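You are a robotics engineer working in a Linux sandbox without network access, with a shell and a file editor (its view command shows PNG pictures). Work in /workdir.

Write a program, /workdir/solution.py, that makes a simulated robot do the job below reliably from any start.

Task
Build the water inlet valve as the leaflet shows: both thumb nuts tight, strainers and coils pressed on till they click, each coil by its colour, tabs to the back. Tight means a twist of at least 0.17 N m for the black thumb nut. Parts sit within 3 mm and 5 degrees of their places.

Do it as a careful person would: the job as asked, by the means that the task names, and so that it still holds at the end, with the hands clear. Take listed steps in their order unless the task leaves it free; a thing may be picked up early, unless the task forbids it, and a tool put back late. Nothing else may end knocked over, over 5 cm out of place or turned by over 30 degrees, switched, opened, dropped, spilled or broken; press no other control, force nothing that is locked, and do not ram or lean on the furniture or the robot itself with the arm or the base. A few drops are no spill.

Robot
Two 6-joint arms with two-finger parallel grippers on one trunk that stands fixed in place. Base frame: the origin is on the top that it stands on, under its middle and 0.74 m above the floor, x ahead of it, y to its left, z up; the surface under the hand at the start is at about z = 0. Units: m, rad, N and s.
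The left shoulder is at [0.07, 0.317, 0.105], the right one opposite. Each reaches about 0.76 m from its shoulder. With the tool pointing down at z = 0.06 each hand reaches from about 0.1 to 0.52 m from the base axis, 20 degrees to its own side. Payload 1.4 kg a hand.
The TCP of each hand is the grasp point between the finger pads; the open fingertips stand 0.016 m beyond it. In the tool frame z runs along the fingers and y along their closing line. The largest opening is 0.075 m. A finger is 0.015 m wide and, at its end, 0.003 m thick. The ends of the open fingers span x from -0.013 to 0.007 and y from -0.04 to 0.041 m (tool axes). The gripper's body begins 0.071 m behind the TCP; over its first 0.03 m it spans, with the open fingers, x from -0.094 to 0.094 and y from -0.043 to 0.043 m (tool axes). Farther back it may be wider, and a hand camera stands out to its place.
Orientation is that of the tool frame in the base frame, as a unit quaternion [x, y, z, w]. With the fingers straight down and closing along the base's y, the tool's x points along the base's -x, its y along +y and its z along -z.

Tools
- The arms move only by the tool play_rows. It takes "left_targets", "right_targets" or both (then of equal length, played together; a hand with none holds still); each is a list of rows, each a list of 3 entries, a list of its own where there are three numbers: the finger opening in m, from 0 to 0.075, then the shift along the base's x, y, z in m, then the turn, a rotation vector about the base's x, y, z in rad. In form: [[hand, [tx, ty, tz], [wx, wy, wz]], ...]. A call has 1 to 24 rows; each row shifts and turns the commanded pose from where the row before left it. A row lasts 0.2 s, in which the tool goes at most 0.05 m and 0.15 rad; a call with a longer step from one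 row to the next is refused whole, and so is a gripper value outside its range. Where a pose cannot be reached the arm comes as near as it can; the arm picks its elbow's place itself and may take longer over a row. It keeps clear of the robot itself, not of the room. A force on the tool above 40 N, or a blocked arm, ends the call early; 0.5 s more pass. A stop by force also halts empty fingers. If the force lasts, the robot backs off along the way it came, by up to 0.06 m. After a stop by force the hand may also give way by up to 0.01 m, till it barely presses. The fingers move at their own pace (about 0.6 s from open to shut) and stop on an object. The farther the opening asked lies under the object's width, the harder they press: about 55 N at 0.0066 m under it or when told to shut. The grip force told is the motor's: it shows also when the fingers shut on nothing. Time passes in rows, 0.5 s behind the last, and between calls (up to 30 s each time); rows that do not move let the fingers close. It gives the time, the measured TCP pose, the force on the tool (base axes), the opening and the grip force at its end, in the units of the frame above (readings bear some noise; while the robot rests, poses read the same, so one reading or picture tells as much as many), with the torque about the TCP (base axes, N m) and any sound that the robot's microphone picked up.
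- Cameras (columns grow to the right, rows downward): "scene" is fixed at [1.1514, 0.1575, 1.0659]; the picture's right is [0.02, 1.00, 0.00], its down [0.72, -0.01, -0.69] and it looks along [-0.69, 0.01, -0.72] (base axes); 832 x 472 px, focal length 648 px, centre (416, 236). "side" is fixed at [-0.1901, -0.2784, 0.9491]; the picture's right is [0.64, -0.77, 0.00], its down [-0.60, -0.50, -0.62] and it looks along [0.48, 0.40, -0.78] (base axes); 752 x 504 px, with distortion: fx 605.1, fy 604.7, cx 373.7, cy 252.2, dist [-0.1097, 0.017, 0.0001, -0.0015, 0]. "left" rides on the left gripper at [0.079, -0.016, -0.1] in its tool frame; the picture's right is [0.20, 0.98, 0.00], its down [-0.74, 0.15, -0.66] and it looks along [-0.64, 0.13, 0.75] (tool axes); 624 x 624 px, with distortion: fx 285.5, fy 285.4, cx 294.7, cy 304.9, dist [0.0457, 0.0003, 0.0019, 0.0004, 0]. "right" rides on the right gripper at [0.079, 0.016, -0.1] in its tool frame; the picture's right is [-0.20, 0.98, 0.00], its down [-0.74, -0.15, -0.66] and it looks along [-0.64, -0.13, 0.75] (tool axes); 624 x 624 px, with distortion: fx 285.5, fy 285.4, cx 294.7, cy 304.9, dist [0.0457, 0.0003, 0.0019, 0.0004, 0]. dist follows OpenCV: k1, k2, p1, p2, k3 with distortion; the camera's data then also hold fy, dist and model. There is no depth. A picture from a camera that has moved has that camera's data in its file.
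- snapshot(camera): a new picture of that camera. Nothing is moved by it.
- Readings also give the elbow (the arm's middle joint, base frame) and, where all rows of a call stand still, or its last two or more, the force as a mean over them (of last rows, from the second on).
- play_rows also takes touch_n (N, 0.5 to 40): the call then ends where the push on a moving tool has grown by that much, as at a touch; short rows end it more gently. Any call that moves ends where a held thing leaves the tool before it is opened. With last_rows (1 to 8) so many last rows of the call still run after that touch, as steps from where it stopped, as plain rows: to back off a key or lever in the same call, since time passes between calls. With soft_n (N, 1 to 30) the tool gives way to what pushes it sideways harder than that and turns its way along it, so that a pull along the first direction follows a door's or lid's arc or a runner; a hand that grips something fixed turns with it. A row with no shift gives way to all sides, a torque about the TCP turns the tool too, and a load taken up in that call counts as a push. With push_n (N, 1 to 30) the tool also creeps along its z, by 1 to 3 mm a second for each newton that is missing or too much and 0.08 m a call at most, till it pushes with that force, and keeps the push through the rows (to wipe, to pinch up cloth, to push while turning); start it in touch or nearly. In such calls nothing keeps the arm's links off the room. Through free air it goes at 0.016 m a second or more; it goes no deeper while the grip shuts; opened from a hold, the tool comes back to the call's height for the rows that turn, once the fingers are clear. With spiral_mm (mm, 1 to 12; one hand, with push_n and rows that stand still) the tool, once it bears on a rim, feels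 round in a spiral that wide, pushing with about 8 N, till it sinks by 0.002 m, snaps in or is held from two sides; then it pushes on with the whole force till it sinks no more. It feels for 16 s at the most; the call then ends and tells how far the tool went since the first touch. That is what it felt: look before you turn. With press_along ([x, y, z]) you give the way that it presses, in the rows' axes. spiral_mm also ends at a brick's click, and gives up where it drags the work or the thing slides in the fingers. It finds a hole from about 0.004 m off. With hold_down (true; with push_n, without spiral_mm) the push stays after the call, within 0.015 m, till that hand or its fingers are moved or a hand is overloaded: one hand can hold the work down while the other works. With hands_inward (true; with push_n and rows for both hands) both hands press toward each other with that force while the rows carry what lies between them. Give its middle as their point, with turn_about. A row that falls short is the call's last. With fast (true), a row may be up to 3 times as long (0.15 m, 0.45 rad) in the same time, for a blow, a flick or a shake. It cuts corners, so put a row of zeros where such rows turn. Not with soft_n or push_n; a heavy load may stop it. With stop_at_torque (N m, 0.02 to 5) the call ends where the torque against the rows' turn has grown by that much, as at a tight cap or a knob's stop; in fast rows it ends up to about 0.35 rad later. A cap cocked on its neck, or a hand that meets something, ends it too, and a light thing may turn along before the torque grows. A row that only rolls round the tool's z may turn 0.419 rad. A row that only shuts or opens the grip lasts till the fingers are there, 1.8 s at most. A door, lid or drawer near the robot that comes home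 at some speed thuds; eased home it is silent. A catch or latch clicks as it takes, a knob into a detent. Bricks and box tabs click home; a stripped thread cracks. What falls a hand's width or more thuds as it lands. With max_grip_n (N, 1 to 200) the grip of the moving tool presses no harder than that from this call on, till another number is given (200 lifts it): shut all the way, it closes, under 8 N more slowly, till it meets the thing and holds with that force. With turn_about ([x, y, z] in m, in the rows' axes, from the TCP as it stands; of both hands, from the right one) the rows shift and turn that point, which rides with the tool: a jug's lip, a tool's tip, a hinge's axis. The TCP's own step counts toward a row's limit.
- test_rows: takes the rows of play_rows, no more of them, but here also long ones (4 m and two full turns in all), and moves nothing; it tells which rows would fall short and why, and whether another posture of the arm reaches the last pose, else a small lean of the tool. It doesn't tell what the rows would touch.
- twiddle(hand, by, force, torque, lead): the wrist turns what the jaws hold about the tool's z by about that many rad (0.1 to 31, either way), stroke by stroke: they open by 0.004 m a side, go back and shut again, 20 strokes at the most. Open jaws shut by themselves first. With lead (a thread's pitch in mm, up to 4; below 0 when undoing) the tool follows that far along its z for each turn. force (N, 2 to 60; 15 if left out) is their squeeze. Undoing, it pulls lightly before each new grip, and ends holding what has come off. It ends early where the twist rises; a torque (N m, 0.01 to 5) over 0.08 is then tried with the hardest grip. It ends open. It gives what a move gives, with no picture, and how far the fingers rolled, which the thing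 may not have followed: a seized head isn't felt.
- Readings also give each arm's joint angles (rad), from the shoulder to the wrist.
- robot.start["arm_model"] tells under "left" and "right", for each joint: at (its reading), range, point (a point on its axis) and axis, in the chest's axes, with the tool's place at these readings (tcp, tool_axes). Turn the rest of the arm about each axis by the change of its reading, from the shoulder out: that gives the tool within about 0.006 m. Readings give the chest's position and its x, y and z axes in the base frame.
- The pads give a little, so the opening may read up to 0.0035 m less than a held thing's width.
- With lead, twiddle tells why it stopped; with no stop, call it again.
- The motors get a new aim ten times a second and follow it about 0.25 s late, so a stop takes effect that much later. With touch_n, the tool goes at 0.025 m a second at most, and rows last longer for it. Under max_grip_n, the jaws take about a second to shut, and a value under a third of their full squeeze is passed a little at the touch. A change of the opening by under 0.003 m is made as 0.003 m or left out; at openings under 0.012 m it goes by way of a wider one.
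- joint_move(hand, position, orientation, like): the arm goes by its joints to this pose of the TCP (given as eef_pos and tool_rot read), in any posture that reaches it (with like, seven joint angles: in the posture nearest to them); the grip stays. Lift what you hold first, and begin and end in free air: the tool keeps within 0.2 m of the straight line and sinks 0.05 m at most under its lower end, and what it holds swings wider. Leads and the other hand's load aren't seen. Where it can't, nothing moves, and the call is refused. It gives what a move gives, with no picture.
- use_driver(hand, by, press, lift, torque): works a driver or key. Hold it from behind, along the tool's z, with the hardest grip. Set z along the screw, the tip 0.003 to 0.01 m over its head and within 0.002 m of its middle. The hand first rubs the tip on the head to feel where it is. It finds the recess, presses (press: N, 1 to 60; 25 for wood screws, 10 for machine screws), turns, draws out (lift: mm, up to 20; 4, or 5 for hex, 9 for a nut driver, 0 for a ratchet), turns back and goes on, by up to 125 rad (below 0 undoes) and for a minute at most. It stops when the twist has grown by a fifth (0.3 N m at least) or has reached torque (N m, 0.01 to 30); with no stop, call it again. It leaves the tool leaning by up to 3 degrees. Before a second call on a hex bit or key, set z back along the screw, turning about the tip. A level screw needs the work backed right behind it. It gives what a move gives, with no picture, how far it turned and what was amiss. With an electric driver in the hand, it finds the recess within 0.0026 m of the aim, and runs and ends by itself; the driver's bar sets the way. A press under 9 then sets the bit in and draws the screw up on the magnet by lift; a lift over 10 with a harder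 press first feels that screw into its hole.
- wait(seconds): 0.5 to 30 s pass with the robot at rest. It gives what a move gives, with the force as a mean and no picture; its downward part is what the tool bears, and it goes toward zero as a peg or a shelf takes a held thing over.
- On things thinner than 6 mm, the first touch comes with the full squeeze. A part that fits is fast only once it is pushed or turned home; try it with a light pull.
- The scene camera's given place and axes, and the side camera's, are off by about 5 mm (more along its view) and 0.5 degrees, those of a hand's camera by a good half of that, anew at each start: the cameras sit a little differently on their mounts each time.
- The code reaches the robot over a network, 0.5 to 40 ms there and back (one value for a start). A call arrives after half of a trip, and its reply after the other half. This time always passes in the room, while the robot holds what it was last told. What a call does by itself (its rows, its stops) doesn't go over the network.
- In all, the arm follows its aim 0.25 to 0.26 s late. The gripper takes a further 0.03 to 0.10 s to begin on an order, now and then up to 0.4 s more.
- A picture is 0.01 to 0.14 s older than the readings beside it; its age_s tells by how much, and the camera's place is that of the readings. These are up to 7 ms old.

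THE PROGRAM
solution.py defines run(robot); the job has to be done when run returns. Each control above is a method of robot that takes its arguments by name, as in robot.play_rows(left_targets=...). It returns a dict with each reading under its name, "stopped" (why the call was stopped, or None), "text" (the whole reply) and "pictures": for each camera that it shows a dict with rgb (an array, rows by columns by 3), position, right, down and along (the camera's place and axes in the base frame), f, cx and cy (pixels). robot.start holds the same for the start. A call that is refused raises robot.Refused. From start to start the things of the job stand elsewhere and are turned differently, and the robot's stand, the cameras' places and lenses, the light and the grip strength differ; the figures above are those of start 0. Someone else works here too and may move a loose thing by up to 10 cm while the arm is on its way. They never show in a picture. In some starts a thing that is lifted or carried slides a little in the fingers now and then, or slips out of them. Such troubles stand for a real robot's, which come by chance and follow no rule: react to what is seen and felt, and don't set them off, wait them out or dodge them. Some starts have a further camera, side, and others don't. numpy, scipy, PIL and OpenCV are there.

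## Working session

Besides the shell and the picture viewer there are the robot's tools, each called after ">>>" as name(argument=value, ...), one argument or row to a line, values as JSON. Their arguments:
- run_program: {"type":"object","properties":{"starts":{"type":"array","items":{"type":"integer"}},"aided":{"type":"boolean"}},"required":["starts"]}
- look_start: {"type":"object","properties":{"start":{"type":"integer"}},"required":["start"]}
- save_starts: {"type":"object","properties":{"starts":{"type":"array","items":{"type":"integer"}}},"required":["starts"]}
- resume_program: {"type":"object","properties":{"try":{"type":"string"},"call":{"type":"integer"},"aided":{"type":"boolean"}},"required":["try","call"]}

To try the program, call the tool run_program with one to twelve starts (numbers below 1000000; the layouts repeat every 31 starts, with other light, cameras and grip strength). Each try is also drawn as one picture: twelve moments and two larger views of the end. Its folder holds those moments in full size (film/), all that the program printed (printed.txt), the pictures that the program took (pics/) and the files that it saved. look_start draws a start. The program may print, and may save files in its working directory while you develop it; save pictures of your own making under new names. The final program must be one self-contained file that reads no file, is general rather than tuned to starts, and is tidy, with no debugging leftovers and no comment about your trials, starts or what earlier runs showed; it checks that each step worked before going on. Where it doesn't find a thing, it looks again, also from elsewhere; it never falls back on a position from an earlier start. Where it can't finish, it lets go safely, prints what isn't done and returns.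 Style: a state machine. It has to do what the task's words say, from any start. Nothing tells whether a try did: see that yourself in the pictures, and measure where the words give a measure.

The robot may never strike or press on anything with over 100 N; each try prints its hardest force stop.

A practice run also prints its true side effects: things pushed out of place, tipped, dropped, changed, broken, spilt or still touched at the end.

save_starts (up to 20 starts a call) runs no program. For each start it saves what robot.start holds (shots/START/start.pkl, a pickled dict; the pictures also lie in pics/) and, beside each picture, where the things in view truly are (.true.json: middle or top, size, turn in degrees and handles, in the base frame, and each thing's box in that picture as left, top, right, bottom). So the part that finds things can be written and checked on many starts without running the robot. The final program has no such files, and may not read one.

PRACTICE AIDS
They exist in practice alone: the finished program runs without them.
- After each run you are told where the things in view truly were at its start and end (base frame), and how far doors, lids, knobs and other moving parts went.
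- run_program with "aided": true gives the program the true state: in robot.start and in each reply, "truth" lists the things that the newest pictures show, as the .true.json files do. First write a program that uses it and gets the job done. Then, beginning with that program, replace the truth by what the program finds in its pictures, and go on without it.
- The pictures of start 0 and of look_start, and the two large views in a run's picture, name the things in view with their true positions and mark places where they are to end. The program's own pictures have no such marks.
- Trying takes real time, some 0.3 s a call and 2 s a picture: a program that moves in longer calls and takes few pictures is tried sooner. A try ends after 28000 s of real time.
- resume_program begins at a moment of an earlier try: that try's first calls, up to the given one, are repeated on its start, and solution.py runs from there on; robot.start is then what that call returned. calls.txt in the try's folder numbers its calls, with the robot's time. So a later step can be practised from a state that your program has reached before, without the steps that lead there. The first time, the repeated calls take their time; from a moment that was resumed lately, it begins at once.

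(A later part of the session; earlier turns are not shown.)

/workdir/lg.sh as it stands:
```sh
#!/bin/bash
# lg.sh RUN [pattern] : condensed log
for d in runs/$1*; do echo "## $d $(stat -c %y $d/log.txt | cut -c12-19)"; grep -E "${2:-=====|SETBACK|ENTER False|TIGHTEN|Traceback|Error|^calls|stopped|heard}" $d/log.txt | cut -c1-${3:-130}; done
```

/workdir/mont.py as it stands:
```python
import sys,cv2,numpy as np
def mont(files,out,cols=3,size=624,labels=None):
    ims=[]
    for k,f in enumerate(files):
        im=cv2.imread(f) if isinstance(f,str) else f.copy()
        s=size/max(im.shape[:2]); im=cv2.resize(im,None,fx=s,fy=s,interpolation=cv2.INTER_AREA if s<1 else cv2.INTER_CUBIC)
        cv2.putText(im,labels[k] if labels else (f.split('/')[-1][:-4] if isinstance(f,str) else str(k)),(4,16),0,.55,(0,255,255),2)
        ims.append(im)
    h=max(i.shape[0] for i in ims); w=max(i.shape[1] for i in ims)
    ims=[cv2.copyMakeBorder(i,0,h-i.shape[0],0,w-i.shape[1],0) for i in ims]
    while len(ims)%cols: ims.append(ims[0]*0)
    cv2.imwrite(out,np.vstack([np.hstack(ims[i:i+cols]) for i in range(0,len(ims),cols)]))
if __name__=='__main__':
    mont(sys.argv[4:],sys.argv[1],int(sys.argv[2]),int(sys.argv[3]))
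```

>>> run_program(
  starts=[393,395,396,398,399,400,402,374,391,389,380,387],
  aided=true,
)

```text
start 393: the program ran to its end; ended at 1617 s after 1067 calls; force stops 0; side effects: none; picture: runs/041_start393/film.png
truly, at the start (base frame, m): valve body middle [0.3, 0.211, 0.033], turned 3.0 degrees; diaphragm middle [0.111, 0.463, 0.007], turned -74.0 degrees; guide tube middle [0.326, 0.53, 0.027], turned -90.0 degrees; diaphragm middle [0.256, 0.46, 0.011], turned -90.0 degrees; guide tube middle [0.326, 0.46, 0.027], turned -90.0 degrees; diaphragm middle [0.256, 0.39, 0.011], turned -90.0 degrees; guide tube middle [0.326, 0.39, 0.027], turned -90.0 degrees; clamp plate middle [0.354, -0.1, 0.018], turned -90.0 degrees; black thumb nut middle [0.421, -0.04, 0.011], turned -90.0 degrees; strainer middle [0.396, 0.475, 0.013], turned -90.0 degrees; black thumb nut middle [0.421, -0.12, 0.011], turned -90.0 degrees; strainer middle [0.396, 0.405, 0.013], turned -90.0 degrees; red coil middle [0.239, -0.093, 0.019], turned -24.0 degrees; white coil middle [0.26, -0.172, 0.019], turned -90.0 degrees; blue coil middle [0.26, -0.028, 0.019], turned -90.0 degrees; coil tray middle [0.334, -0.1, 0.008], turned -90.0 degrees
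truly, at the end (base frame, m): valve body middle [0.3, 0.211, 0.033], turned 3.0 degrees; diaphragm middle [0.253, 0.223, 0.04], turned 140.0 degrees; guide tube middle [0.345, 0.227, 0.06], turned 155.0 degrees; diaphragm middle [0.344, 0.227, 0.04], turned 154.0 degrees; guide tube middle [0.299, 0.225, 0.06], turned 154.0 degrees; diaphragm middle [0.298, 0.225, 0.04], turned 169.0 degrees; guide tube middle [0.253, 0.222, 0.06], turned 169.0 degrees; clamp plate middle [0.299, 0.224, 0.053], turned 3.0 degrees; black thumb nut middle [0.211, 0.22, 0.061], turned 100.0 degrees; strainer middle [0.324, 0.183, 0.034], turned 95.0 degrees; black thumb nut middle [0.387, 0.23, 0.061], turned -49.0 degrees; strainer middle [0.278, 0.181, 0.034], turned 94.0 degrees; red coil middle [0.253, 0.226, 0.07], turned 3.0 degrees; white coil middle [0.299, 0.228, 0.07], turned 3.0 degrees; blue coil middle [0.344, 0.231, 0.07], turned 4.0 degrees; seal tray middle [0.334, 0.46, 0.007], turned -90.0 degrees
The valve is built.

start 395: the program ran to its end; ended at 1932 s after 1307 calls; force stops 0; side effects: none; picture: runs/041_start395/film.png
truly, at the start (base frame, m): valve body middle [0.29, -0.073, 0.033], turned -26.0 degrees; diaphragm middle [0.124, 0.221, 0.007], turned -11.0 degrees; guide tube middle [0.326, 0.28, 0.027], turned -90.0 degrees; diaphragm middle [0.256, 0.21, 0.011], turned -90.0 degrees; guide tube middle [0.326, 0.21, 0.027], turned -90.0 degrees; diaphragm middle [0.256, 0.14, 0.011], turned -90.0 degrees; guide tube middle [0.326, 0.14, 0.027], turned -90.0 degrees; clamp plate middle [0.354, -0.35, 0.018], turned -90.0 degrees; black thumb nut middle [0.421, -0.29, 0.011], turned -90.0 degrees; strainer middle [0.396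, 0.225, 0.013], turned -90.0 degrees; black thumb nut middle [0.421, -0.37, 0.011], turned -90.0 degrees; strainer middle [0.396, 0.155, 0.013], turned -90.0 degrees; red coil middle [0.239, -0.368, 0.019], turned -48.0 degrees; white coil middle [0.269, -0.458, 0.019], turned -15.0 degrees; blue coil middle [0.26, -0.278, 0.019], turned -90.0 degrees; coil tray middle [0.334, -0.35, 0.008], turned -90.0 degrees
truly, at the end (base frame, m): valve body middle [0.289, -0.073, 0.033], turned -26.0 degrees; diaphragm middle [0.296, -0.06, 0.04], turned -97.0 degrees; diaphragm middle [0.338, -0.081, 0.04], turned -175.0 degrees; guide tube middle [0.295, -0.061, 0.06], turned -176.0 degrees; diaphragm middle [0.255, -0.04, 0.04], turned 154.0 degrees; guide tube middle [0.254, -0.04, 0.06], turned -176.0 degrees; clamp plate middle [0.295, -0.061, 0.053], turned 154.0 degrees; black thumb nut middle [0.217, -0.022, 0.061], turned -145.0 degrees; strainer middle [0.297, -0.109, 0.034], turned 94.0 degrees; black thumb nut middle [0.375, -0.099, 0.061], turned 35.0 degrees; strainer middle [0.256, -0.089, 0.034], turned 94.0 degrees; red coil middle [0.256, -0.037, 0.07], turned -27.0 degrees; white coil middle [0.297, -0.057, 0.07], turned -27.0 degrees; blue coil middle [0.339, -0.078, 0.07], turned -27.0 degrees; coil tray middle [0.334, -0.35, 0.008], turned -90.0 degrees; seal tray middle [0.334, 0.21, 0.007], turned -90.0 degrees
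The valve is built.

start 396: the program ran to its end; ended at 1646 s after 1104 calls; force stops 0; side effects: none; picture: runs/041_start396/film.png
truly, at the start (base frame, m): valve body middle [0.302, 0.181, 0.033], turned -171.0 degrees; diaphragm middle [0.075, 0.449, 0.007], turned -133.0 degrees; guide tube middle [0.326, 0.53, 0.027], turned -90.0 degrees; diaphragm middle [0.224, 0.449, 0.011], turned 54.0 degrees; guide tube middle [0.326, 0.46, 0.027], turned -90.0 degrees; diaphragm middle [0.256, 0.39, 0.011], turned -90.0 degrees; guide tube middle [0.326, 0.39, 0.027], turned -90.0 degrees; clamp plate middle [0.354, -0.1, 0.018], turned -90.0 degrees; black thumb nut middle [0.421, -0.04, 0.011], turned -90.0 degrees; strainer middle [0.396, 0.475, 0.013], turned -90.0 degrees; black thumb nut middle [0.421, -0.12, 0.011], turned -90.0 degrees; strainer middle [0.396, 0.405, 0.013], turned -90.0 degrees; red coil middle [0.239, -0.105, 0.019], turned -97.0 degrees; white coil middle [0.27, -0.207, 0.019], turned -94.0 degrees; blue coil middle [0.26, -0.028, 0.019], turned -90.0 degrees; coil tray middle [0.334, -0.1, 0.008], turned -90.0 degrees
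truly, at the end (base frame, m): valve body middle [0.302, 0.181, 0.033], turned -171.0 degrees; diaphragm middle [0.349, 0.175, 0.04], turned 41.0 degrees; guide tube middle [0.258, 0.16, 0.06], turned 144.0 degrees; diaphragm middle [0.259, 0.16, 0.04], turned -27.0 degrees; guide tube middle [0.304, 0.168, 0.06], turned 160.0 degrees; diaphragm middle [0.304, 0.167, 0.04], turned 160.0 degrees; guide tube middle [0.349, 0.174, 0.06], turned 175.0 degrees; clamp plate middle [0.304, 0.167, 0.053], turned 9.0 degrees; black thumb nut middle [0.391, 0.181, 0.061], turned 103.0 degrees; strainer middle [0.274, 0.206, 0.034], turned -95.0 degrees; black thumb nut middle [0.217, 0.153, 0.061], turned -47.0 degrees; strainer middle [0.32, 0.213, 0.034], turned -96.0 degrees; red coil middle [0.35, 0.171, 0.07], turned -170.0 degrees; white coil middle [0.305, 0.164, 0.07], turned -170.0 degrees; blue coil middle [0.259, 0.156, 0.07], turned -170.0 degrees; seal tray middle [0.334, 0.46, 0.007], turned -90.0 degrees
The valve is built.

start 398: the program ran to its end; ended at 2189 s after 1922 calls; force stops 0; side effects: none; picture: runs/041_start398/film.png
truly, at the start (base frame, m): valve body middle [0.237, -0.044, 0.033], turned -159.0 degrees; diaphragm middle [0.129, 0.366, 0.007], turned -78.0 degrees; guide tube middle [0.276, 0.28, 0.027], turned -90.0 degrees; diaphragm middle [0.134, 0.204, 0.007], turned -117.0 degrees; guide tube middle [0.276, 0.21, 0.027], turned -90.0 degrees; diaphragm middle [0.206, 0.14, 0.011], turned -90.0 degrees; guide tube middle [0.276, 0.14, 0.027], turned -90.0 degrees; clamp plate middle [0.304, -0.35, 0.018], turned -90.0 degrees; black thumb nut middle [0.371, -0.29, 0.011], turned -90.0 degrees; strainer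 middle [0.346, 0.225, 0.013], turned -90.0 degrees; black thumb nut middle [0.371, -0.37, 0.011], turned -90.0 degrees; strainer middle [0.346, 0.155, 0.013], turned -90.0 degrees; red coil middle [0.22, -0.344, 0.019], turned 40.0 degrees; white coil middle [0.173, -0.407, 0.019], turned 90.0 degrees; blue coil middle [0.21, -0.278, 0.019], turned -90.0 degrees; coil tray middle [0.284, -0.35, 0.008], turned -90.0 degrees
truly, at the end (base frame, m): valve body middle [0.237, -0.044, 0.033], turned -159.0 degrees; diaphragm middle [0.199, -0.073, 0.04], turned 96.0 degrees; guide tube middle [0.199, -0.074, 0.06], turned -55.0 degrees; diaphragm middle [0.242, -0.056, 0.04], turned -82.0 degrees; guide tube middle [0.241, -0.057, 0.06], turned -55.0 degrees; diaphragm middle [0.285, -0.041, 0.04], turned -159.0 degrees; guide tube middle [0.284, -0.04, 0.06], turned -53.0 degrees; clamp plate middle [0.241, -0.057, 0.053], turned 21.0 degrees; black thumb nut middle [0.324, -0.025, 0.061], turned -97.0 degrees; strainer middle [0.205, -0.025, 0.034], turned -39.0 degrees; black thumb nut middle [0.16, -0.089, 0.061], turned 86.0 degrees; strainer middle [0.248, -0.009, 0.034], turned -40.0 degrees; red coil middle [0.286, -0.044, 0.07], turned -159.0 degrees; white coil middle [0.243, -0.06, 0.07], turned -159.0 degrees; blue coil middle [0.2, -0.077, 0.07], turned -159.0 degrees; coil tray middle [0.284, -0.35, 0.008], turned -90.0 degrees
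Setback: the left arm was stopped on its way.
Setback: the guide tube is no longer where it was.
The valve is built.

start 399: the program ran to its end; ended at 1971 s after 1343 calls; force stops 0; side effects: none; picture: runs/041_start399/film.png
truly, at the start (base frame, m): valve body middle [0.29, -0.14, 0.033], turned -152.0 degrees; diaphragm middle [0.241, 0.324, 0.007], turned 21.0 degrees; guide tube middle [0.264, 0.152, 0.027], turned 0.0 degrees; diaphragm middle [0.185, 0.153, 0.007], turned -131.0 degrees; guide tube middle [0.334, 0.152, 0.027], turned 0.0 degrees; diaphragm middle [0.404, 0.082, 0.011], turned 0.0 degrees; guide tube middle [0.404, 0.152, 0.027], turned 0.0 degrees; clamp plate middle [0.354, -0.4, 0.018], turned -90.0 degrees; black thumb nut middle [0.421, -0.34, 0.011], turned -90.0 degrees; strainer middle [0.319, 0.222, 0.013], turned 0.0 degrees; black thumb nut middle [0.421, -0.42, 0.011], turned -90.0 degrees; strainer middle [0.389, 0.222, 0.013], turned 0.0 degrees; red coil middle [0.222, -0.384, 0.019], turned 9.0 degrees; white coil middle [0.274, -0.484, 0.019], turned -34.0 degrees; blue coil middle [0.26, -0.328, 0.019], turned -90.0 degrees; coil tray middle [0.334, -0.4, 0.008], turned -90.0 degrees
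truly, at the end (base frame, m): valve body middle [0.29, -0.14, 0.033], turned -152.0 degrees; diaphragm middle [0.256, -0.174, 0.04], turned -87.0 degrees; guide tube middle [0.337, -0.13, 0.06], turned -62.0 degrees; diaphragm middle [0.336, -0.13, 0.04], turned 167.0 degrees; guide tube middle [0.297, -0.152, 0.06], turned -2.0 degrees; diaphragm middle [0.296, -0.152, 0.04], turned -180.0 degrees; guide tube middle [0.256, -0.174, 0.06], turned 24.0 degrees; clamp plate middle [0.296, -0.153, 0.053], turned 28.0 degrees; black thumb nut middle [0.374, -0.11, 0.061], turned -88.0 degrees; strainer middle [0.296, -0.104, 0.034], turned -18.0 degrees; black thumb nut middle [0.219, -0.194, 0.061], turned 95.0 degrees; strainer middle [0.256, -0.125, 0.034], turned 57.0 degrees; red coil middle [0.339, -0.133, 0.07], turned -151.0 degrees; white coil middle [0.298, -0.155, 0.07], turned -151.0 degrees; blue coil middle [0.258, -0.177, 0.07], turned -152.0 degrees; coil tray middle [0.334, -0.4, 0.008], turned -90.0 degrees
Setback: the guide tube is no longer where it was.
Setback: the guide tube at +46 mm stops short.
Setback: the thumb nut is no longer where it was.
Setback: the thumb nut has swung in the fingers.
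Setback: the thumb nut has swung in the fingers.
The valve is built.

start 400: the program ran to its end; ended at 1666 s after 1094 calls; force stops 0; side effects: none; picture: runs/041_start400/film.png
truly, at the start (base frame, m): valve body middle [0.288, 0.21, 0.033], turned 176.0 degrees; diaphragm middle [0.141, 0.449, 0.007], turned 119.0 degrees; guide tube middle [0.326, 0.53, 0.027], turned -90.0 degrees; diaphragm middle [0.176, 0.627, 0.007], turned -169.0 degrees; guide tube middle [0.326, 0.46, 0.027], turned -90.0 degrees; diaphragm middle [0.256, 0.39, 0.011], turned -90.0 degrees; guide tube middle [0.326, 0.39, 0.027], turned -90.0 degrees; clamp plate middle [0.354, -0.1, 0.018], turned -90.0 degrees; black thumb nut middle [0.421, -0.04, 0.011], turned -90.0 degrees; strainer middle [0.396, 0.475, 0.013], turned -90.0 degrees; black thumb nut middle [0.421, -0.12, 0.011], turned -90.0 degrees; strainer middle [0.396, 0.405, 0.013], turned -90.0 degrees; red coil middle [0.26, -0.1, 0.019], turned -90.0 degrees; white coil middle [0.251, -0.163, 0.019], turned 95.0 degrees; blue coil middle [0.26, -0.028, 0.019], turned -90.0 degrees; valve leaflet middle [0.592, 0.205, 0.133], turned -91.0 degrees
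truly, at the end (base frame, m): valve body middle [0.287, 0.209, 0.033], turned 176.0 degrees; diaphragm middle [0.332, 0.192, 0.04], turned -51.0 degrees; guide tube middle [0.286, 0.195, 0.06], turned 131.0 degrees; guide tube middle [0.24, 0.198, 0.06], turned 104.0 degrees; diaphragm middle [0.287, 0.195, 0.04], turned 145.0 degrees; guide tube middle [0.331, 0.192, 0.06], turned 162.0 degrees; clamp plate middle [0.285, 0.195, 0.053], turned -4.0 degrees; black thumb nut middle [0.374, 0.189, 0.061], turned 76.0 degrees; strainer middle [0.266, 0.24, 0.034], turned -94.0 degrees; black thumb nut middle [0.198, 0.201, 0.061], turned 135.0 degrees; strainer middle [0.312, 0.237, 0.034], turned -94.0 degrees; red coil middle [0.332, 0.189, 0.07], turned 177.0 degrees; white coil middle [0.286, 0.192, 0.07], turned 178.0 degrees; blue coil middle [0.24, 0.195, 0.07], turned 177.0 degrees; seal tray middle [0.334, 0.46, 0.007], turned -90.0 degrees; coil tray middle [0.334, -0.1, 0.008], turned -90.0 degrees
Setback: the guide tube is no longer where it was.
The valve is built.

start 402: the program ran to its end; ended at 1597 s after 1083 calls; force stops 0; side effects: none; picture: runs/041_start402/film.png
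truly, at the start (base frame, m): valve body middle [0.275, 0.199, 0.033], turned -164.0 degrees; diaphragm middle [0.16, 0.619, 0.007], turned 64.0 degrees; guide tube middle [0.326, 0.53, 0.027], turned -90.0 degrees; diaphragm middle [0.105, 0.517, 0.007], turned -49.0 degrees; guide tube middle [0.326, 0.46, 0.027], turned -90.0 degrees; diaphragm middle [0.256, 0.39, 0.011], turned -90.0 degrees; guide tube middle [0.326, 0.39, 0.027], turned -90.0 degrees; clamp plate middle [0.354, -0.1, 0.018], turned -90.0 degrees; black thumb nut middle [0.421, -0.04, 0.011], turned -90.0 degrees; strainer middle [0.396, 0.475, 0.013], turned -90.0 degrees; black thumb nut middle [0.421, -0.12, 0.011], turned -90.0 degrees; strainer middle [0.396, 0.405, 0.013], turned -90.0 degrees; red coil middle [0.227, -0.109, 0.019], turned -6.0 degrees; white coil middle [0.224, -0.176, 0.019], turned 71.0 degrees; blue coil middle [0.26, -0.028, 0.019], turned -90.0 degrees; seal tray middle [0.334, 0.46, 0.007], turned -90.0 degrees
truly, at the end (base frame, m): valve body middle [0.275, 0.199, 0.033], turned -164.0 degrees; diaphragm middle [0.236, 0.172, 0.04], turned -85.0 degrees; guide tube middle [0.235, 0.173, 0.06], turned 152.0 degrees; diaphragm middle [0.279, 0.185, 0.04], turned 165.0 degrees; guide tube middle [0.279, 0.186, 0.06], turned 169.0 degrees; diaphragm middle [0.323, 0.198, 0.04], turned 167.0 degrees; guide tube middle [0.323, 0.199, 0.06], turned 169.0 degrees; clamp plate middle [0.279, 0.186, 0.053], turned 16.0 degrees; black thumb nut middle [0.364, 0.21, 0.061], turned 96.0 degrees; strainer middle [0.245, 0.22, 0.034], turned -88.0 degrees; black thumb nut middle [0.195, 0.161, 0.061], turned -35.0 degrees; strainer middle [0.289, 0.233, 0.034],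 turned -90.0 degrees; red coil middle [0.324, 0.195, 0.07], turned -164.0 degrees; white coil middle [0.28, 0.182, 0.07], turned -164.0 degrees; blue coil middle [0.236, 0.169, 0.07], turned -163.0 degrees; seal tray middle [0.334, 0.46, 0.007], turned -90.0 degrees
The valve is built.

start 374: the program ran to its end; ended at 1662 s after 1099 calls; force stops 0; side effects: none; picture: runs/041_start374/film.png
truly, at the start (base frame, m): valve body middle [0.261, -0.078, 0.033], turned 34.0 degrees; diaphragm middle [0.161, 0.357, 0.007], turned -80.0 degrees; guide tube middle [0.276, 0.28, 0.027], turned -90.0 degrees; diaphragm middle [0.208, 0.379, 0.007], turned 167.0 degrees; guide tube middle [0.276, 0.21, 0.027], turned -90.0 degrees; diaphragm middle [0.206, 0.14, 0.011], turned -90.0 degrees; guide tube middle [0.276, 0.14, 0.027], turned -90.0 degrees; clamp plate middle [0.304, -0.35, 0.018], turned -90.0 degrees; black thumb nut middle [0.371, -0.29, 0.011], turned -90.0 degrees; strainer middle [0.346, 0.225, 0.013], turned -90.0 degrees; black thumb nut middle [0.371, -0.37, 0.011], turned -90.0 degrees; strainer middle [0.346, 0.155, 0.013], turned -90.0 degrees; red coil middle [0.149, -0.4, 0.02], turned 150.0 degrees; white coil middle [0.222, -0.447, 0.019], turned -108.0 degrees; blue coil middle [0.21, -0.278, 0.019], turned -90.0 degrees; coil tray middle [0.284, -0.35, 0.008], turned -90.0 degrees
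truly, at the end (base frame, m): valve body middle [0.261, -0.078, 0.033], turned 34.0 degrees; diaphragm middle [0.253, -0.066, 0.04], turned 163.0 degrees; guide tube middle [0.292, -0.041, 0.06], turned -116.0 degrees; diaphragm middle [0.292, -0.041, 0.04], turned 96.0 degrees; guide tube middle [0.253, -0.066, 0.06], turned -101.0 degrees; diaphragm middle [0.215, -0.091, 0.04], turned -147.0 degrees; guide tube middle [0.214, -0.092, 0.06], turned -146.0 degrees; clamp plate middle [0.253, -0.067, 0.053], turned 34.0 degrees; black thumb nut middle [0.18, -0.115, 0.061], turned -79.0 degrees; strainer middle [0.296, -0.089, 0.034], turned 153.0 degrees; black thumb nut middle [0.327, -0.017, 0.061], turned -82.0 degrees; strainer middle [0.258, -0.114, 0.034], turned 154.0 degrees; red coil middle [0.152, -0.403, 0.02], turned 151.0 degrees; white coil middle [0.227, -0.449, 0.019], turned -107.0 degrees; blue coil middle [0.211, -0.28, 0.019], turned -89.0 degrees; coil tray middle [0.287, -0.351, 0.008], turned -89.0 degrees
The red coil is jammed on the rim of its tray.
The red coil is jammed on the rim of its tray.
Not done: red coil at -46 mm, white coil at +0 mm, blue coil at +46 mm.

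start 391: the program ran to its end; ended at 1943 s after 1380 calls; force stops 0; side effects: none; picture: runs/041_start391/film.png
truly, at the start (base frame, m): valve body middle [0.271, -0.047, 0.033], turned -178.0 degrees; diaphragm middle [0.177, 0.315, 0.007], turned 85.0 degrees; guide tube middle [0.326, 0.33, 0.027], turned -90.0 degrees; diaphragm middle [0.262, 0.414, 0.007], turned 104.0 degrees; guide tube middle [0.326, 0.26, 0.027], turned -90.0 degrees; diaphragm middle [0.256, 0.19, 0.011], turned -90.0 degrees; guide tube middle [0.326, 0.19, 0.027], turned -90.0 degrees; clamp plate middle [0.348, -0.28, 0.018], turned -89.0 degrees; black thumb nut middle [0.414, -0.22, 0.011], turned -89.0 degrees; strainer middle [0.396, 0.275, 0.013], turned -90.0 degrees; black thumb nut middle [0.415, -0.3, 0.011], turned -89.0 degrees; strainer middle [0.396, 0.205, 0.013], turned -90.0 degrees; red coil middle [0.248, -0.311, 0.019], turned 167.0 degrees; white coil middle [0.225, -0.369, 0.019], turned 80.0 degrees; blue coil middle [0.253, -0.21, 0.019], turned -89.0 degrees; seal tray middle [0.334, 0.26, 0.007], turned -90.0 degrees
truly, at the end (base frame, m): valve body middle [0.271, -0.047, 0.033], turned -177.0 degrees; diaphragm middle [0.272, -0.06, 0.04], turned -32.0 degrees; guide tube middle [0.225, -0.063, 0.06], turned -101.0 degrees; diaphragm middle [0.226, -0.063, 0.04], turned -28.0 degrees; guide tube middle [0.271, -0.061, 0.06], turned -101.0 degrees; diaphragm middle [0.317, -0.059, 0.04], turned -148.0 degrees; guide tube middle [0.317, -0.058, 0.06], turned -102.0 degrees; clamp plate middle [0.271, -0.06, 0.053], turned -177.0 degrees; black thumb nut middle [0.184, -0.065, 0.061], turned -110.0 degrees; strainer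 middle [0.246, -0.019, 0.034], turned -42.0 degrees; black thumb nut middle [0.359, -0.057, 0.061], turned 67.0 degrees; strainer middle [0.292, -0.017, 0.034], turned -42.0 degrees; red coil middle [0.318, -0.062, 0.07], turned -178.0 degrees; white coil middle [0.272, -0.064, 0.07], turned -178.0 degrees; blue coil middle [0.226, -0.067, 0.07], turned -177.0 degrees; coil tray middle [0.328, -0.281, 0.008], turned -89.0 degrees
Setback: the diaphragm is no longer where it was.
The valve is built.

start 389: the program ran to its end; ended at 1822 s after 1207 calls; force stops 0; side effects: none; picture: runs/041_start389/film.png
truly, at the start (base frame, m): valve body middle [0.224, -0.076, 0.033], turned -136.0 degrees; diaphragm middle [0.172, 0.261, 0.011], turned -2.0 degrees; guide tube middle [0.276, 0.28, 0.027], turned -90.0 degrees; diaphragm middle [0.17, 0.191, 0.011], turned 107.0 degrees; guide tube middle [0.276, 0.21, 0.027], turned -90.0 degrees; diaphragm middle [0.206, 0.14, 0.011], turned -90.0 degrees; guide tube middle [0.276, 0.14, 0.027], turned -90.0 degrees; clamp plate middle [0.304, -0.35, 0.018], turned -90.0 degrees; black thumb nut middle [0.371, -0.29, 0.011], turned -90.0 degrees; strainer middle [0.346, 0.225, 0.013], turned -90.0 degrees; black thumb nut middle [0.371, -0.37, 0.011], turned -90.0 degrees; strainer middle [0.346, 0.155, 0.013], turned -90.0 degrees; red coil middle [0.21, -0.35, 0.019], turned -90.0 degrees; white coil middle [0.167, -0.404, 0.02], turned 87.0 degrees; blue coil middle [0.21, -0.278, 0.019], turned -90.0 degrees; coil tray middle [0.284, -0.35, 0.008], turned -90.0 degrees
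truly, at the end (base frame, m): valve body middle [0.224, -0.077, 0.033], turned -136.0 degrees; diaphragm middle [0.201, -0.118, 0.04], turned -78.0 degrees; guide tube middle [0.2, -0.119, 0.06], turned -167.0 degrees; diaphragm middle [0.234, -0.087, 0.04], turned 31.0 degrees; guide tube middle [0.234, -0.087, 0.06], turned 14.0 degrees; diaphragm middle [0.266, -0.055, 0.04], turned 148.0 degrees; guide tube middle [0.267, -0.055, 0.06], turned -136.0 degrees; clamp plate middle [0.233, -0.087, 0.053], turned 44.0 degrees; black thumb nut middle [0.297, -0.026, 0.061], turned -88.0 degrees; strainer middle [0.188, -0.072, 0.034], turned 13.0 degrees; black thumb nut middle [0.17, -0.148, 0.061], turned 112.0 degrees; strainer middle [0.221, -0.04, 0.034], turned 13.0 degrees; red coil middle [0.27, -0.057, 0.07], turned -135.0 degrees; white coil middle [0.236, -0.089, 0.07], turned -137.0 degrees; blue coil middle [0.203, -0.121, 0.07], turned -137.0 degrees; coil tray middle [0.284, -0.35, 0.008], turned -90.0 degrees
Setback: the fingers did not close on the diaphragm.
Setback: the strainer is no longer where it was.
The valve is built.

start 380: the program ran to its end; ended at 1761 s after 1171 calls; force stops 0; side effects: none; picture: runs/041_start380/film.png
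truly, at the start (base frame, m): valve body middle [0.251, -0.08, 0.033], turned -149.0 degrees; diaphragm middle [0.163, 0.375, 0.007], turned 108.0 degrees; guide tube middle [0.276, 0.28, 0.027], turned -90.0 degrees; diaphragm middle [0.206, 0.21, 0.011], turned -90.0 degrees; guide tube middle [0.276, 0.21, 0.027], turned -90.0 degrees; diaphragm middle [0.206, 0.14, 0.011], turned -90.0 degrees; guide tube middle [0.276, 0.14, 0.027], turned -90.0 degrees; clamp plate middle [0.298, -0.345, 0.018], turned -88.0 degrees; black thumb nut middle [0.363, -0.283, 0.011], turned -88.0 degrees; strainer middle [0.346, 0.225, 0.013], turned -90.0 degrees; black thumb nut middle [0.366, -0.363, 0.011], turned -88.0 degrees; strainer middle [0.346, 0.155, 0.013], turned -90.0 degrees; red coil middle [0.2, -0.368, 0.019], turned -61.0 degrees; white coil middle [0.206, -0.421, 0.019], turned -88.0 degrees; blue coil middle [0.201, -0.277, 0.019], turned -88.0 degrees; coil tray middle [0.278, -0.346, 0.008], turned -88.0 degrees
truly, at the end (base frame, m): valve body middle [0.251, -0.08, 0.033], turned -149.0 degrees; diaphragm middle [0.219, -0.116, 0.04], turned 20.0 degrees; guide tube middle [0.219, -0.116, 0.06], turned -119.0 degrees; diaphragm middle [0.258, -0.092, 0.04], turned -74.0 degrees; diaphragm middle [0.298, -0.069, 0.04], turned -148.0 degrees; guide tube middle [0.297, -0.068, 0.06], turned -89.0 degrees; clamp plate middle [0.258, -0.092, 0.053], turned 31.0 degrees; black thumb nut middle [0.334, -0.047, 0.061], turned -80.0 degrees; strainer middle [0.217, -0.067, 0.034], turned -28.0 degrees; black thumb nut middle [0.183, -0.138, 0.061], turned 98.0 degrees; strainer middle [0.256, -0.044, 0.034], turned -28.0 degrees; red coil middle [0.3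, -0.072, 0.07], turned -148.0 degrees; white coil middle [0.26, -0.095, 0.07], turned -150.0 degrees; blue coil middle [0.221, -0.119, 0.07], turned -149.0 degrees; coil tray middle [0.278, -0.346, 0.008], turned -88.0 degrees; seal tray middle [0.284, 0.21, 0.007], turned -90.0 degrees
The valve is built.

start 387: the program ran to its end; ended at 1765 s after 1197 calls; force stops 0; side effects: none; picture: runs/041_start387/film.png
truly, at the start (base frame, m): valve body middle [0.239, -0.077, 0.033], turned -23.0 degrees; diaphragm middle [0.201, 0.254, 0.011], turned -110.0 degrees; guide tube middle [0.276, 0.28, 0.027], turned -90.0 degrees; diaphragm middle [0.013, 0.169, 0.007], turned -59.0 degrees; guide tube middle [0.276, 0.21, 0.027], turned -90.0 degrees; diaphragm middle [0.206, 0.14, 0.011], turned -90.0 degrees; guide tube middle [0.276, 0.14, 0.027], turned -90.0 degrees; clamp plate middle [0.304, -0.35, 0.018], turned -90.0 degrees; black thumb nut middle [0.371, -0.29, 0.011], turned -90.0 degrees; strainer middle [0.346, 0.225, 0.013], turned -90.0 degrees; black thumb nut middle [0.371, -0.37, 0.011], turned -90.0 degrees; strainer middle [0.346, 0.155, 0.013], turned -90.0 degrees; red coil middle [0.21, -0.35, 0.019], turned -90.0 degrees; white coil middle [0.169, -0.453, 0.02], turned 35.0 degrees; blue coil middle [0.21, -0.278, 0.019], turned -90.0 degrees; coil tray middle [0.284, -0.35, 0.008], turned -90.0 degrees
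truly, at the end (base frame, m): valve body middle [0.239, -0.077, 0.033], turned -23.0 degrees; diaphragm middle [0.287, -0.082, 0.04], turned 166.0 degrees; guide tube middle [0.287, -0.082, 0.06], turned 157.0 degrees; diaphragm middle [0.244, -0.064, 0.04], turned 173.0 degrees; guide tube middle [0.245, -0.064, 0.06], turned 142.0 degrees; diaphragm middle [0.203, -0.046, 0.04], turned 157.0 degrees; guide tube middle [0.202, -0.047, 0.06], turned 157.0 degrees; clamp plate middle [0.244, -0.064, 0.053], turned -23.0 degrees; black thumb nut middle [0.164, -0.03, 0.061], turned -137.0 degrees; strainer middle [0.249, -0.113, 0.034], turned -158.0 degrees; black thumb nut middle [0.326, -0.099, 0.061], turned 42.0 degrees; strainer middle [0.207, -0.095, 0.034], turned -158.0 degrees; red coil middle [0.204, -0.043, 0.07], turned -24.0 degrees; white coil middle [0.246, -0.061, 0.07], turned -23.0 degrees; blue coil middle [0.288, -0.079, 0.07], turned -24.0 degrees; coil tray middle [0.284, -0.35, 0.008], turned -90.0 degrees
The valve is built.
```

```bash
cd /workdir && ./lg.sh 041_start398 "=====|SETBACK|stopped|DRAGG|reach|clear" 260 | head -24; ./lg.sh 041_start399 "===== thumb|SETBACK|SLID|TIGHTEN" 200; ./lg.sh 041_start389 "===== diaph|SETBACK|TAKEN" 200 | head -12
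```

```text
## runs/041_start398 00:36:59
===== diaphragm at -46 mm call 239 t 373.3 wall 460 right part [215.71 144.47   3.55] heading 180 lean 0 cost 0.41 place None
===== diaphragm at +0 mm call 283 t 463.4 wall 536 left part [145.12 206.97   4.25] heading 0 lean 0 cost 1.32 place (array([150.,  34.]), 0)
===== diaphragm at +0 mm call 309 t 500.0 wall 583 right part [149.21  36.15   1.6 ] heading 75 lean 0 cost 0.00 place None
===== diaphragm at +46 mm call 554 t 552.8 wall 697 left part [134.9  373.4    3.68] heading 345 lean -0.23 cost 3.56 place (array([150.,  34.]), 15)
   [556 t=565.4] play_rows {} stopped in row 17 (left hand): the arm was blocked (arm near the robot's body); the commanded pose is now the measured one ['stops so far: 1', "stopped in row 17 (left hand): the arm was blocked (arm near the robot's body); the co
SETBACK in pick: the left arm was stopped on its way [call 556 pic 75] 
===== diaphragm at +46 mm call 823 t 592.9 wall 790 left part [135.87 373.17   2.9 ] heading 30 lean -0.69 cost 5.52 place (array([ 370., -126.]), 150)
===== diaphragm at +46 mm call 849 t 650.1 wall 835 right part [ 369.63 -126.68   -0.2 ] heading 300 lean 0 cost 0.16 place None
===== guide tube at -46 mm call 899 t 710.1 wall 909 left part [288.19 142.51   6.19] heading 330 lean 0 cost 0.02 place (array([150.,  34.]), 0)
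SETBACK in pick: the guide tube is no longer where it was [call 902 pic 92] 
===== guide tube at -46 mm call 920 t 739.3 wall 943 left part [210.63 196.45   3.96] heading 315 lean 0 cost 0.01 place (array([150.,  34.]), 0)
===== guide tube at -46 mm call 944 t 777.7 wall 984 right part [149.87  36.55   0.77] heading 75 lean 0 cost 0.00 place None
===== guide tube at +0 mm call 992 t 838.2 wall 1059 left part [288.52 214.62   3.73] heading 345 lean 0 cost 0.02 place (array([150.,  34.]), 0)
===== guide tube at +0 mm call 1015 t 871.4 wall 1091 right part [149.55  35.48   0.84] heading 75 lean 0 cost 0.00 place None
===== guide tube at +46 mm call 1069 t 937.2 wall 1176 left part [288.38 284.72   4.58] heading 0 lean 0 cost 0.01 place (array([150.,  34.]), 0)
===== guide tube at +46 mm call 1093 t 971.4 wall 1209 right part [149.97  36.36   0.58] heading 75 lean 0 cost 0.00 place None
===== clamp plate at +0 mm call 1135 t 1016.6 wall 1271 right part [ 316.26 -349.94   12.36] heading 180 lean 0 cost 0.18 place None
===== thumb nut at -88 mm call 1197 t 1090.6 wall 1414 right part [ 381.43 -286.69    2.18] heading 90 lean 0 cost 0.51 place None
   [1360 t=1398.7] play_rows {'stop_at_torque': 0.1} stopped in row 3 (right hand): the torque grew by the amount asked; the commanded pose is now the measured one ['stops so far: 1', 'stopped in row 3 (right hand): the torque grew by the amount asked; the com
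===== thumb nut at +88 mm call 1383 t 1420.3 wall 2112 right part [ 381.87 -370.4     2.26] heading 270 lean 0 cost 0.60 place None
   [1527 t=1703.8] play_rows {'stop_at_torque': 0.1} stopped in row 4 (right hand): the torque grew by the amount asked; the commanded pose is now the measured one ['stops so far: 1', 'stopped in row 4 (right hand): the torque grew by the amount asked; the com
===== strainer at -23 mm call 1550 t 1731.0 wall 2737 left part [357.36 159.53   3.96] heading 270 lean 0 cost 0.15 place (array([150.,  34.]), 15)
===== strainer at -23 mm call 1577 t 1770.4 wall 2773 right part [149.32  35.99   0.42] heading 60 lean 0 cost 0.00 place None
## runs/041_start399 00:34:30
SETBACK in pick: the guide tube is no longer where it was [call 426 pic 82] 
SETBACK in insert: the guide tube at +46 mm stops short [call 491 pic 93] 
===== thumb nut at -88 mm call 638 t 860.8 wall 1206 right part [ 410.77 -347.43    2.91] heading 270 lean 0 cost 0.90 place None
SETBACK in pick: the thumb nut is no longer where it was [call 645 pic 118] 
===== thumb nut at -88 mm call 660 t 890.7 wall 1238 right part [ 410.65 -346.27    2.78] heading 90 lean 0 cost 3.90 place None
 TIGHTEN 0.47 swing -0.00
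===== thumb nut at +88 mm call 827 t 1207.1 wall 1907 right part [ 409.42 -425.81    3.09] heading 270 lean 0 cost 0.48 place None
SETBACK in align: the thumb nut has swung in the fingers [call 843 pic 133] 
SETBACK in align: the thumb nut has swung in the fingers [call 848 pic 135] 
===== thumb nut at +88 mm call 865 t 1260.3 wall 1976 right part [170.8  -22.37   4.13] heading 270 lean 0 cost 0.01 place None
 TIGHTEN 0.54 swing -0.08
## runs/041_start389 00:29:10
===== diaphragm at -46 mm call 129 t 210.6 wall 209 right part [212.47 143.88   5.27] heading 180 lean 0 cost 0.32 place None
SETBACK in take: the fingers did not close on the diaphragm [call 154 pic 31] 
===== diaphragm at -46 mm call 173 t 280.1 wall 285 right part [236.28 138.66   3.75] heading 165 lean 0 cost 0.41 place None
 TAKEN gap 0.0101 held [ 0.1  -0.03 22.56] tilt 1.1
===== diaphragm at +0 mm call 214 t 338.4 wall 359 left part [173.37 194.     4.13] heading 0 lean 0.23 cost 4.36 place (array([170.,  12.]), -135)
 TAKEN gap 0.0101 held [ 3.01  0.08 22.62] tilt 1.2
===== diaphragm at +0 mm call 240 t 378.8 wall 400 right part [170.68  13.88   1.91] heading 210 lean 0 cost 0.01 place None
 TAKEN gap 0.0105 held [ 0.25  0.38 22.8 ] tilt 1.6
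===== diaphragm at +46 mm call 285 t 435.6 wall 469 left part [175.91 264.75   6.18] heading 0 lean -0.23 cost 3.47 place (array([170.,  12.]), -135)
 TAKEN gap 0.0101 held [-2.42  0.36 22.58] tilt 1.6
===== diaphragm at +46 mm call 313 t 478.0 wall 514 right part [170.61  12.17   2.71] heading 210 lean 0 cost 0.01 place None
```

```bash
cd /workdir && grep -a -A12 "===== thumb nut at -88 mm call 638" runs/041_start399/log.txt | cut -c1-170; grep -a -A22 "===== thumb nut at +88 mm call 827" runs/041_start399/log.txt | cut -c1-170;  grep -a -A10 "===== diaphragm at -46 mm call 129" runs/041_start389/log.txt | cut -c1-170; python show.py 041_start399 117,118,130,131,132,133,134,135 2.6 200,200,360,360
```

```text
===== thumb nut at -88 mm call 638 t 860.8 wall 1206 right part [ 410.77 -347.43    2.91] heading 270 lean 0 cost 0.90 place None
   fit#117 thumb nut q=0.69 n=67 at [ 411.65 -345.82    2.07] tilt 0.1 moved [-0.15 -0.81 -0.84] [ 0.04 -0.09 -0.  ]
   fit#118 thumb nut q=0.37 n=67 at [ 411.78 -345.32    2.54] tilt 0.1 moved [0.13 0.5  0.47] [-0.07  0.12  0.  ]
SETBACK in pick: the thumb nut is no longer where it was [call 645 pic 118] 
SURVEYED 120 2
PARTS [('blue coil', [246.0, -333.0, 5.0], -91), ('thumb nut', [409.0, -426.0, 3.0], 0), ('thumb nut', [411.0, -346.0, 3.0], 0), ('red coil', [213.0, -391.0, 5.0], 8), ('
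FALLEN [] TRUE []
===== thumb nut at -88 mm call 660 t 890.7 wall 1238 right part [ 410.65 -346.27    2.78] heading 90 lean 0 cost 3.90 place None
   fit#121 thumb nut q=0.77 n=67 at [ 411.37 -346.43    2.67] tilt 0.2 moved [ 0.16 -0.04 -0.1 ] [-0.22  0.11  0.  ]
   fit#122 thumb nut q=0.68 n=67 at [ 411.17 -347.62    3.16] tilt 0.4 moved [ 0.04 -0.01  0.48] [-0.14  0.14 -0.  ]
   settle True calls=2 from [-0.04 -2.63 -4.85] [-0.1   0.05 -0.02] to [ 0.65  0.21 -0.12] [ 0.88 -0.33 -0.04]
 TAKEN gap 0.0238 held [-0.48 -0.01 20.21] tilt 0.4
 HELD 123 [-1.11 -0.1  21.07] by [-0.64 -0.09  0.86] [0.05 0.09 0.  ]
===== thumb nut at +88 mm call 827 t 1207.1 wall 1907 right part [ 409.42 -425.81    3.09] heading 270 lean 0 cost 0.48 place None
   fit#130 thumb nut q=0.72 n=67 at [ 411.09 -426.41    2.72] tilt 0.1 moved [-0.02 -0.26 -0.37] [ 0.09 -0.05 -0.  ]
   fit#131 thumb nut q=0.40 n=67 at [ 411.34 -426.13    2.95] tilt 0.1 moved [-0.25  0.39  0.23] [-0.11  0.09  0.  ]
   settle True calls=2 from [-0.94  0.42 -5.19] [ 0.35  0.26 -0.12] to [-0.86  0.39 -0.43] [ 0.4   0.36 -0.15]
 TAKEN gap 0.0238 held [ 0.54 -0.06 20.52] tilt 0.1
 HELD 132 [-4.5   0.04 19.92] by [-5.04  0.1  -0.6 ] [  0.91 -32.64   0.25]
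SETBACK in align: the thumb nut has swung in the fingers [call 843 pic 133] 
 HELD 134 [-4.59  0.06 19.72] by [-0.09  0.02 -0.2 ] [ 0.13 -0.15  0.08]
SETBACK in align: the thumb nut has swung in the fingers [call 848 pic 135] 
 HELD 136 [-4.44  0.06 19.4 ] by [ 0.15  0.01 -0.32] [ 0.08 -0.1   0.05]
   [858 t=1253.6] play_rows {} None ['right hand out of reach, approached as far as the arm can: row 2 (row 2: joint 4 at its end (1 is at the shoulder); short by 0.001 m
   settle False calls=1 from [-0.75  1.41 -2.12] [-7.32  2.77  0.27] to [-0.42  1.39  1.24] [-4.67  1.78  0.18]
 LOWER short 5.6 F [-0.5 -0.8  3.4]
===== thumb nut at +88 mm call 865 t 1260.3 wall 1976 right part [170.8  -22.37   4.13] heading 270 lean 0 cost 0.01 place None
   fit#138 thumb nut q=0.78 n=67 at [165.49 -29.25   2.22] tilt 0.2 moved [ 0.43  0.75 -1.91] [-0.09  0.15  0.  ]
   fit#139 thumb nut q=0.78 n=67 at [166.11 -29.65   2.63] tilt 0.3 moved [ 0.18 -0.17  0.41] [ 0.06  0.2  -0.  ]
   settle True calls=4 from [ 0.36  0.14 -3.42] [-0.03  0.    0.05] to [ 0.08  0.19 -0.66] [ 0.33 -0.02  0.08]
 TAKEN gap 0.0238 held [-0.3   0.06 20.76] tilt 0.3
 HELD 140 [-0.7  -0.07 21.66] by [-0.39 -0.12  0.9 ] [-0.26  0.01 -0.  ]
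   fit#141 valve q=0.60 n=607 at [ 279.63 -144.45    0.11] tilt 0.6 moved [-0.07 -0.02  0.11] [0.17 0.6  0.35]
   fit#141 valve q=0.60 n=607 at [ 279.62 -144.46    0.11] tilt 0.6 moved [-0.84  0.54  0.32] [0.31 0.72 0.51]
   fit#141 valve q=0.60 n=607 at [ 279.63 -144.45    0.11] tilt 0.6 moved [-5.98 -9.8  10.17] [-0.33  1.2   0.68]
   fit#141 valve q=0.60 n=607 at [ 279.62 -144.47    0.12] tilt 0.6 moved [ 0.83 -1.23 -0.49] [-0.09  0.47  4.15]
===== diaphragm at -46 mm call 129 t 210.6 wall 209 right part [212.47 143.88   5.27] heading 180 lean 0 cost 0.32 place None
   fit#30 diaphragm q=0.81 n=90 at [209.73 141.19   6.18] tilt 0.8 moved [-0.23 -0.23  0.91] [0.06 0.43 0.  ]
   fit#31 diaphragm q=0.81 n=88 at [209.28 141.74   6.54] tilt 1.0 moved [-0.56  0.04  0.36] [ 0.15  0.14 -0.  ]
   settle False calls=10 from [-0.88  1.8  -5.12] [ 0.04 -0.38  0.2 ] to [0.37 0.59 1.78] [ 0.45 -0.29 -0.04]
   [147 t=237.1] play_rows {} stopped in row 1 (right hand): the held thing left the tool; the commanded pose is now the measured one ['stopped in row 1 (right hand): the
   settle True calls=4 from [-0.47 -0.06 -4.06] [ 0.09  0.03 -0.02] to [ 0.01 -0.04  0.18] [ 0.1  -0.14 -0.01]
SETBACK in take: the fingers did not close on the diaphragm [call 154 pic 31] 
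SURVEYED 33 2
PARTS [('strainer', [351.0, 228.0, 3.0], 0), ('guide tube', [280.0, 143.0, 4.0], 0), ('diaphragm', [173.0, 194.0, 4.0], 0), ('diaphragm', [236.0, 139.0, 4.0], 0), ('strai
FALLEN [] TRUE [('diaphragm', 0, [0.172, 0.261, 0.011]), ('diaphragm', 0, [0.17, 0.191, 0.011]), ('diaphragm', 0, [0.232, 0.136, 0.011])]
===== diaphragm at -46 mm call 173 t 280.1 wall 285 right part [236.28 138.66   3.75] heading 165 lean 0 cost 0.41 place None
```

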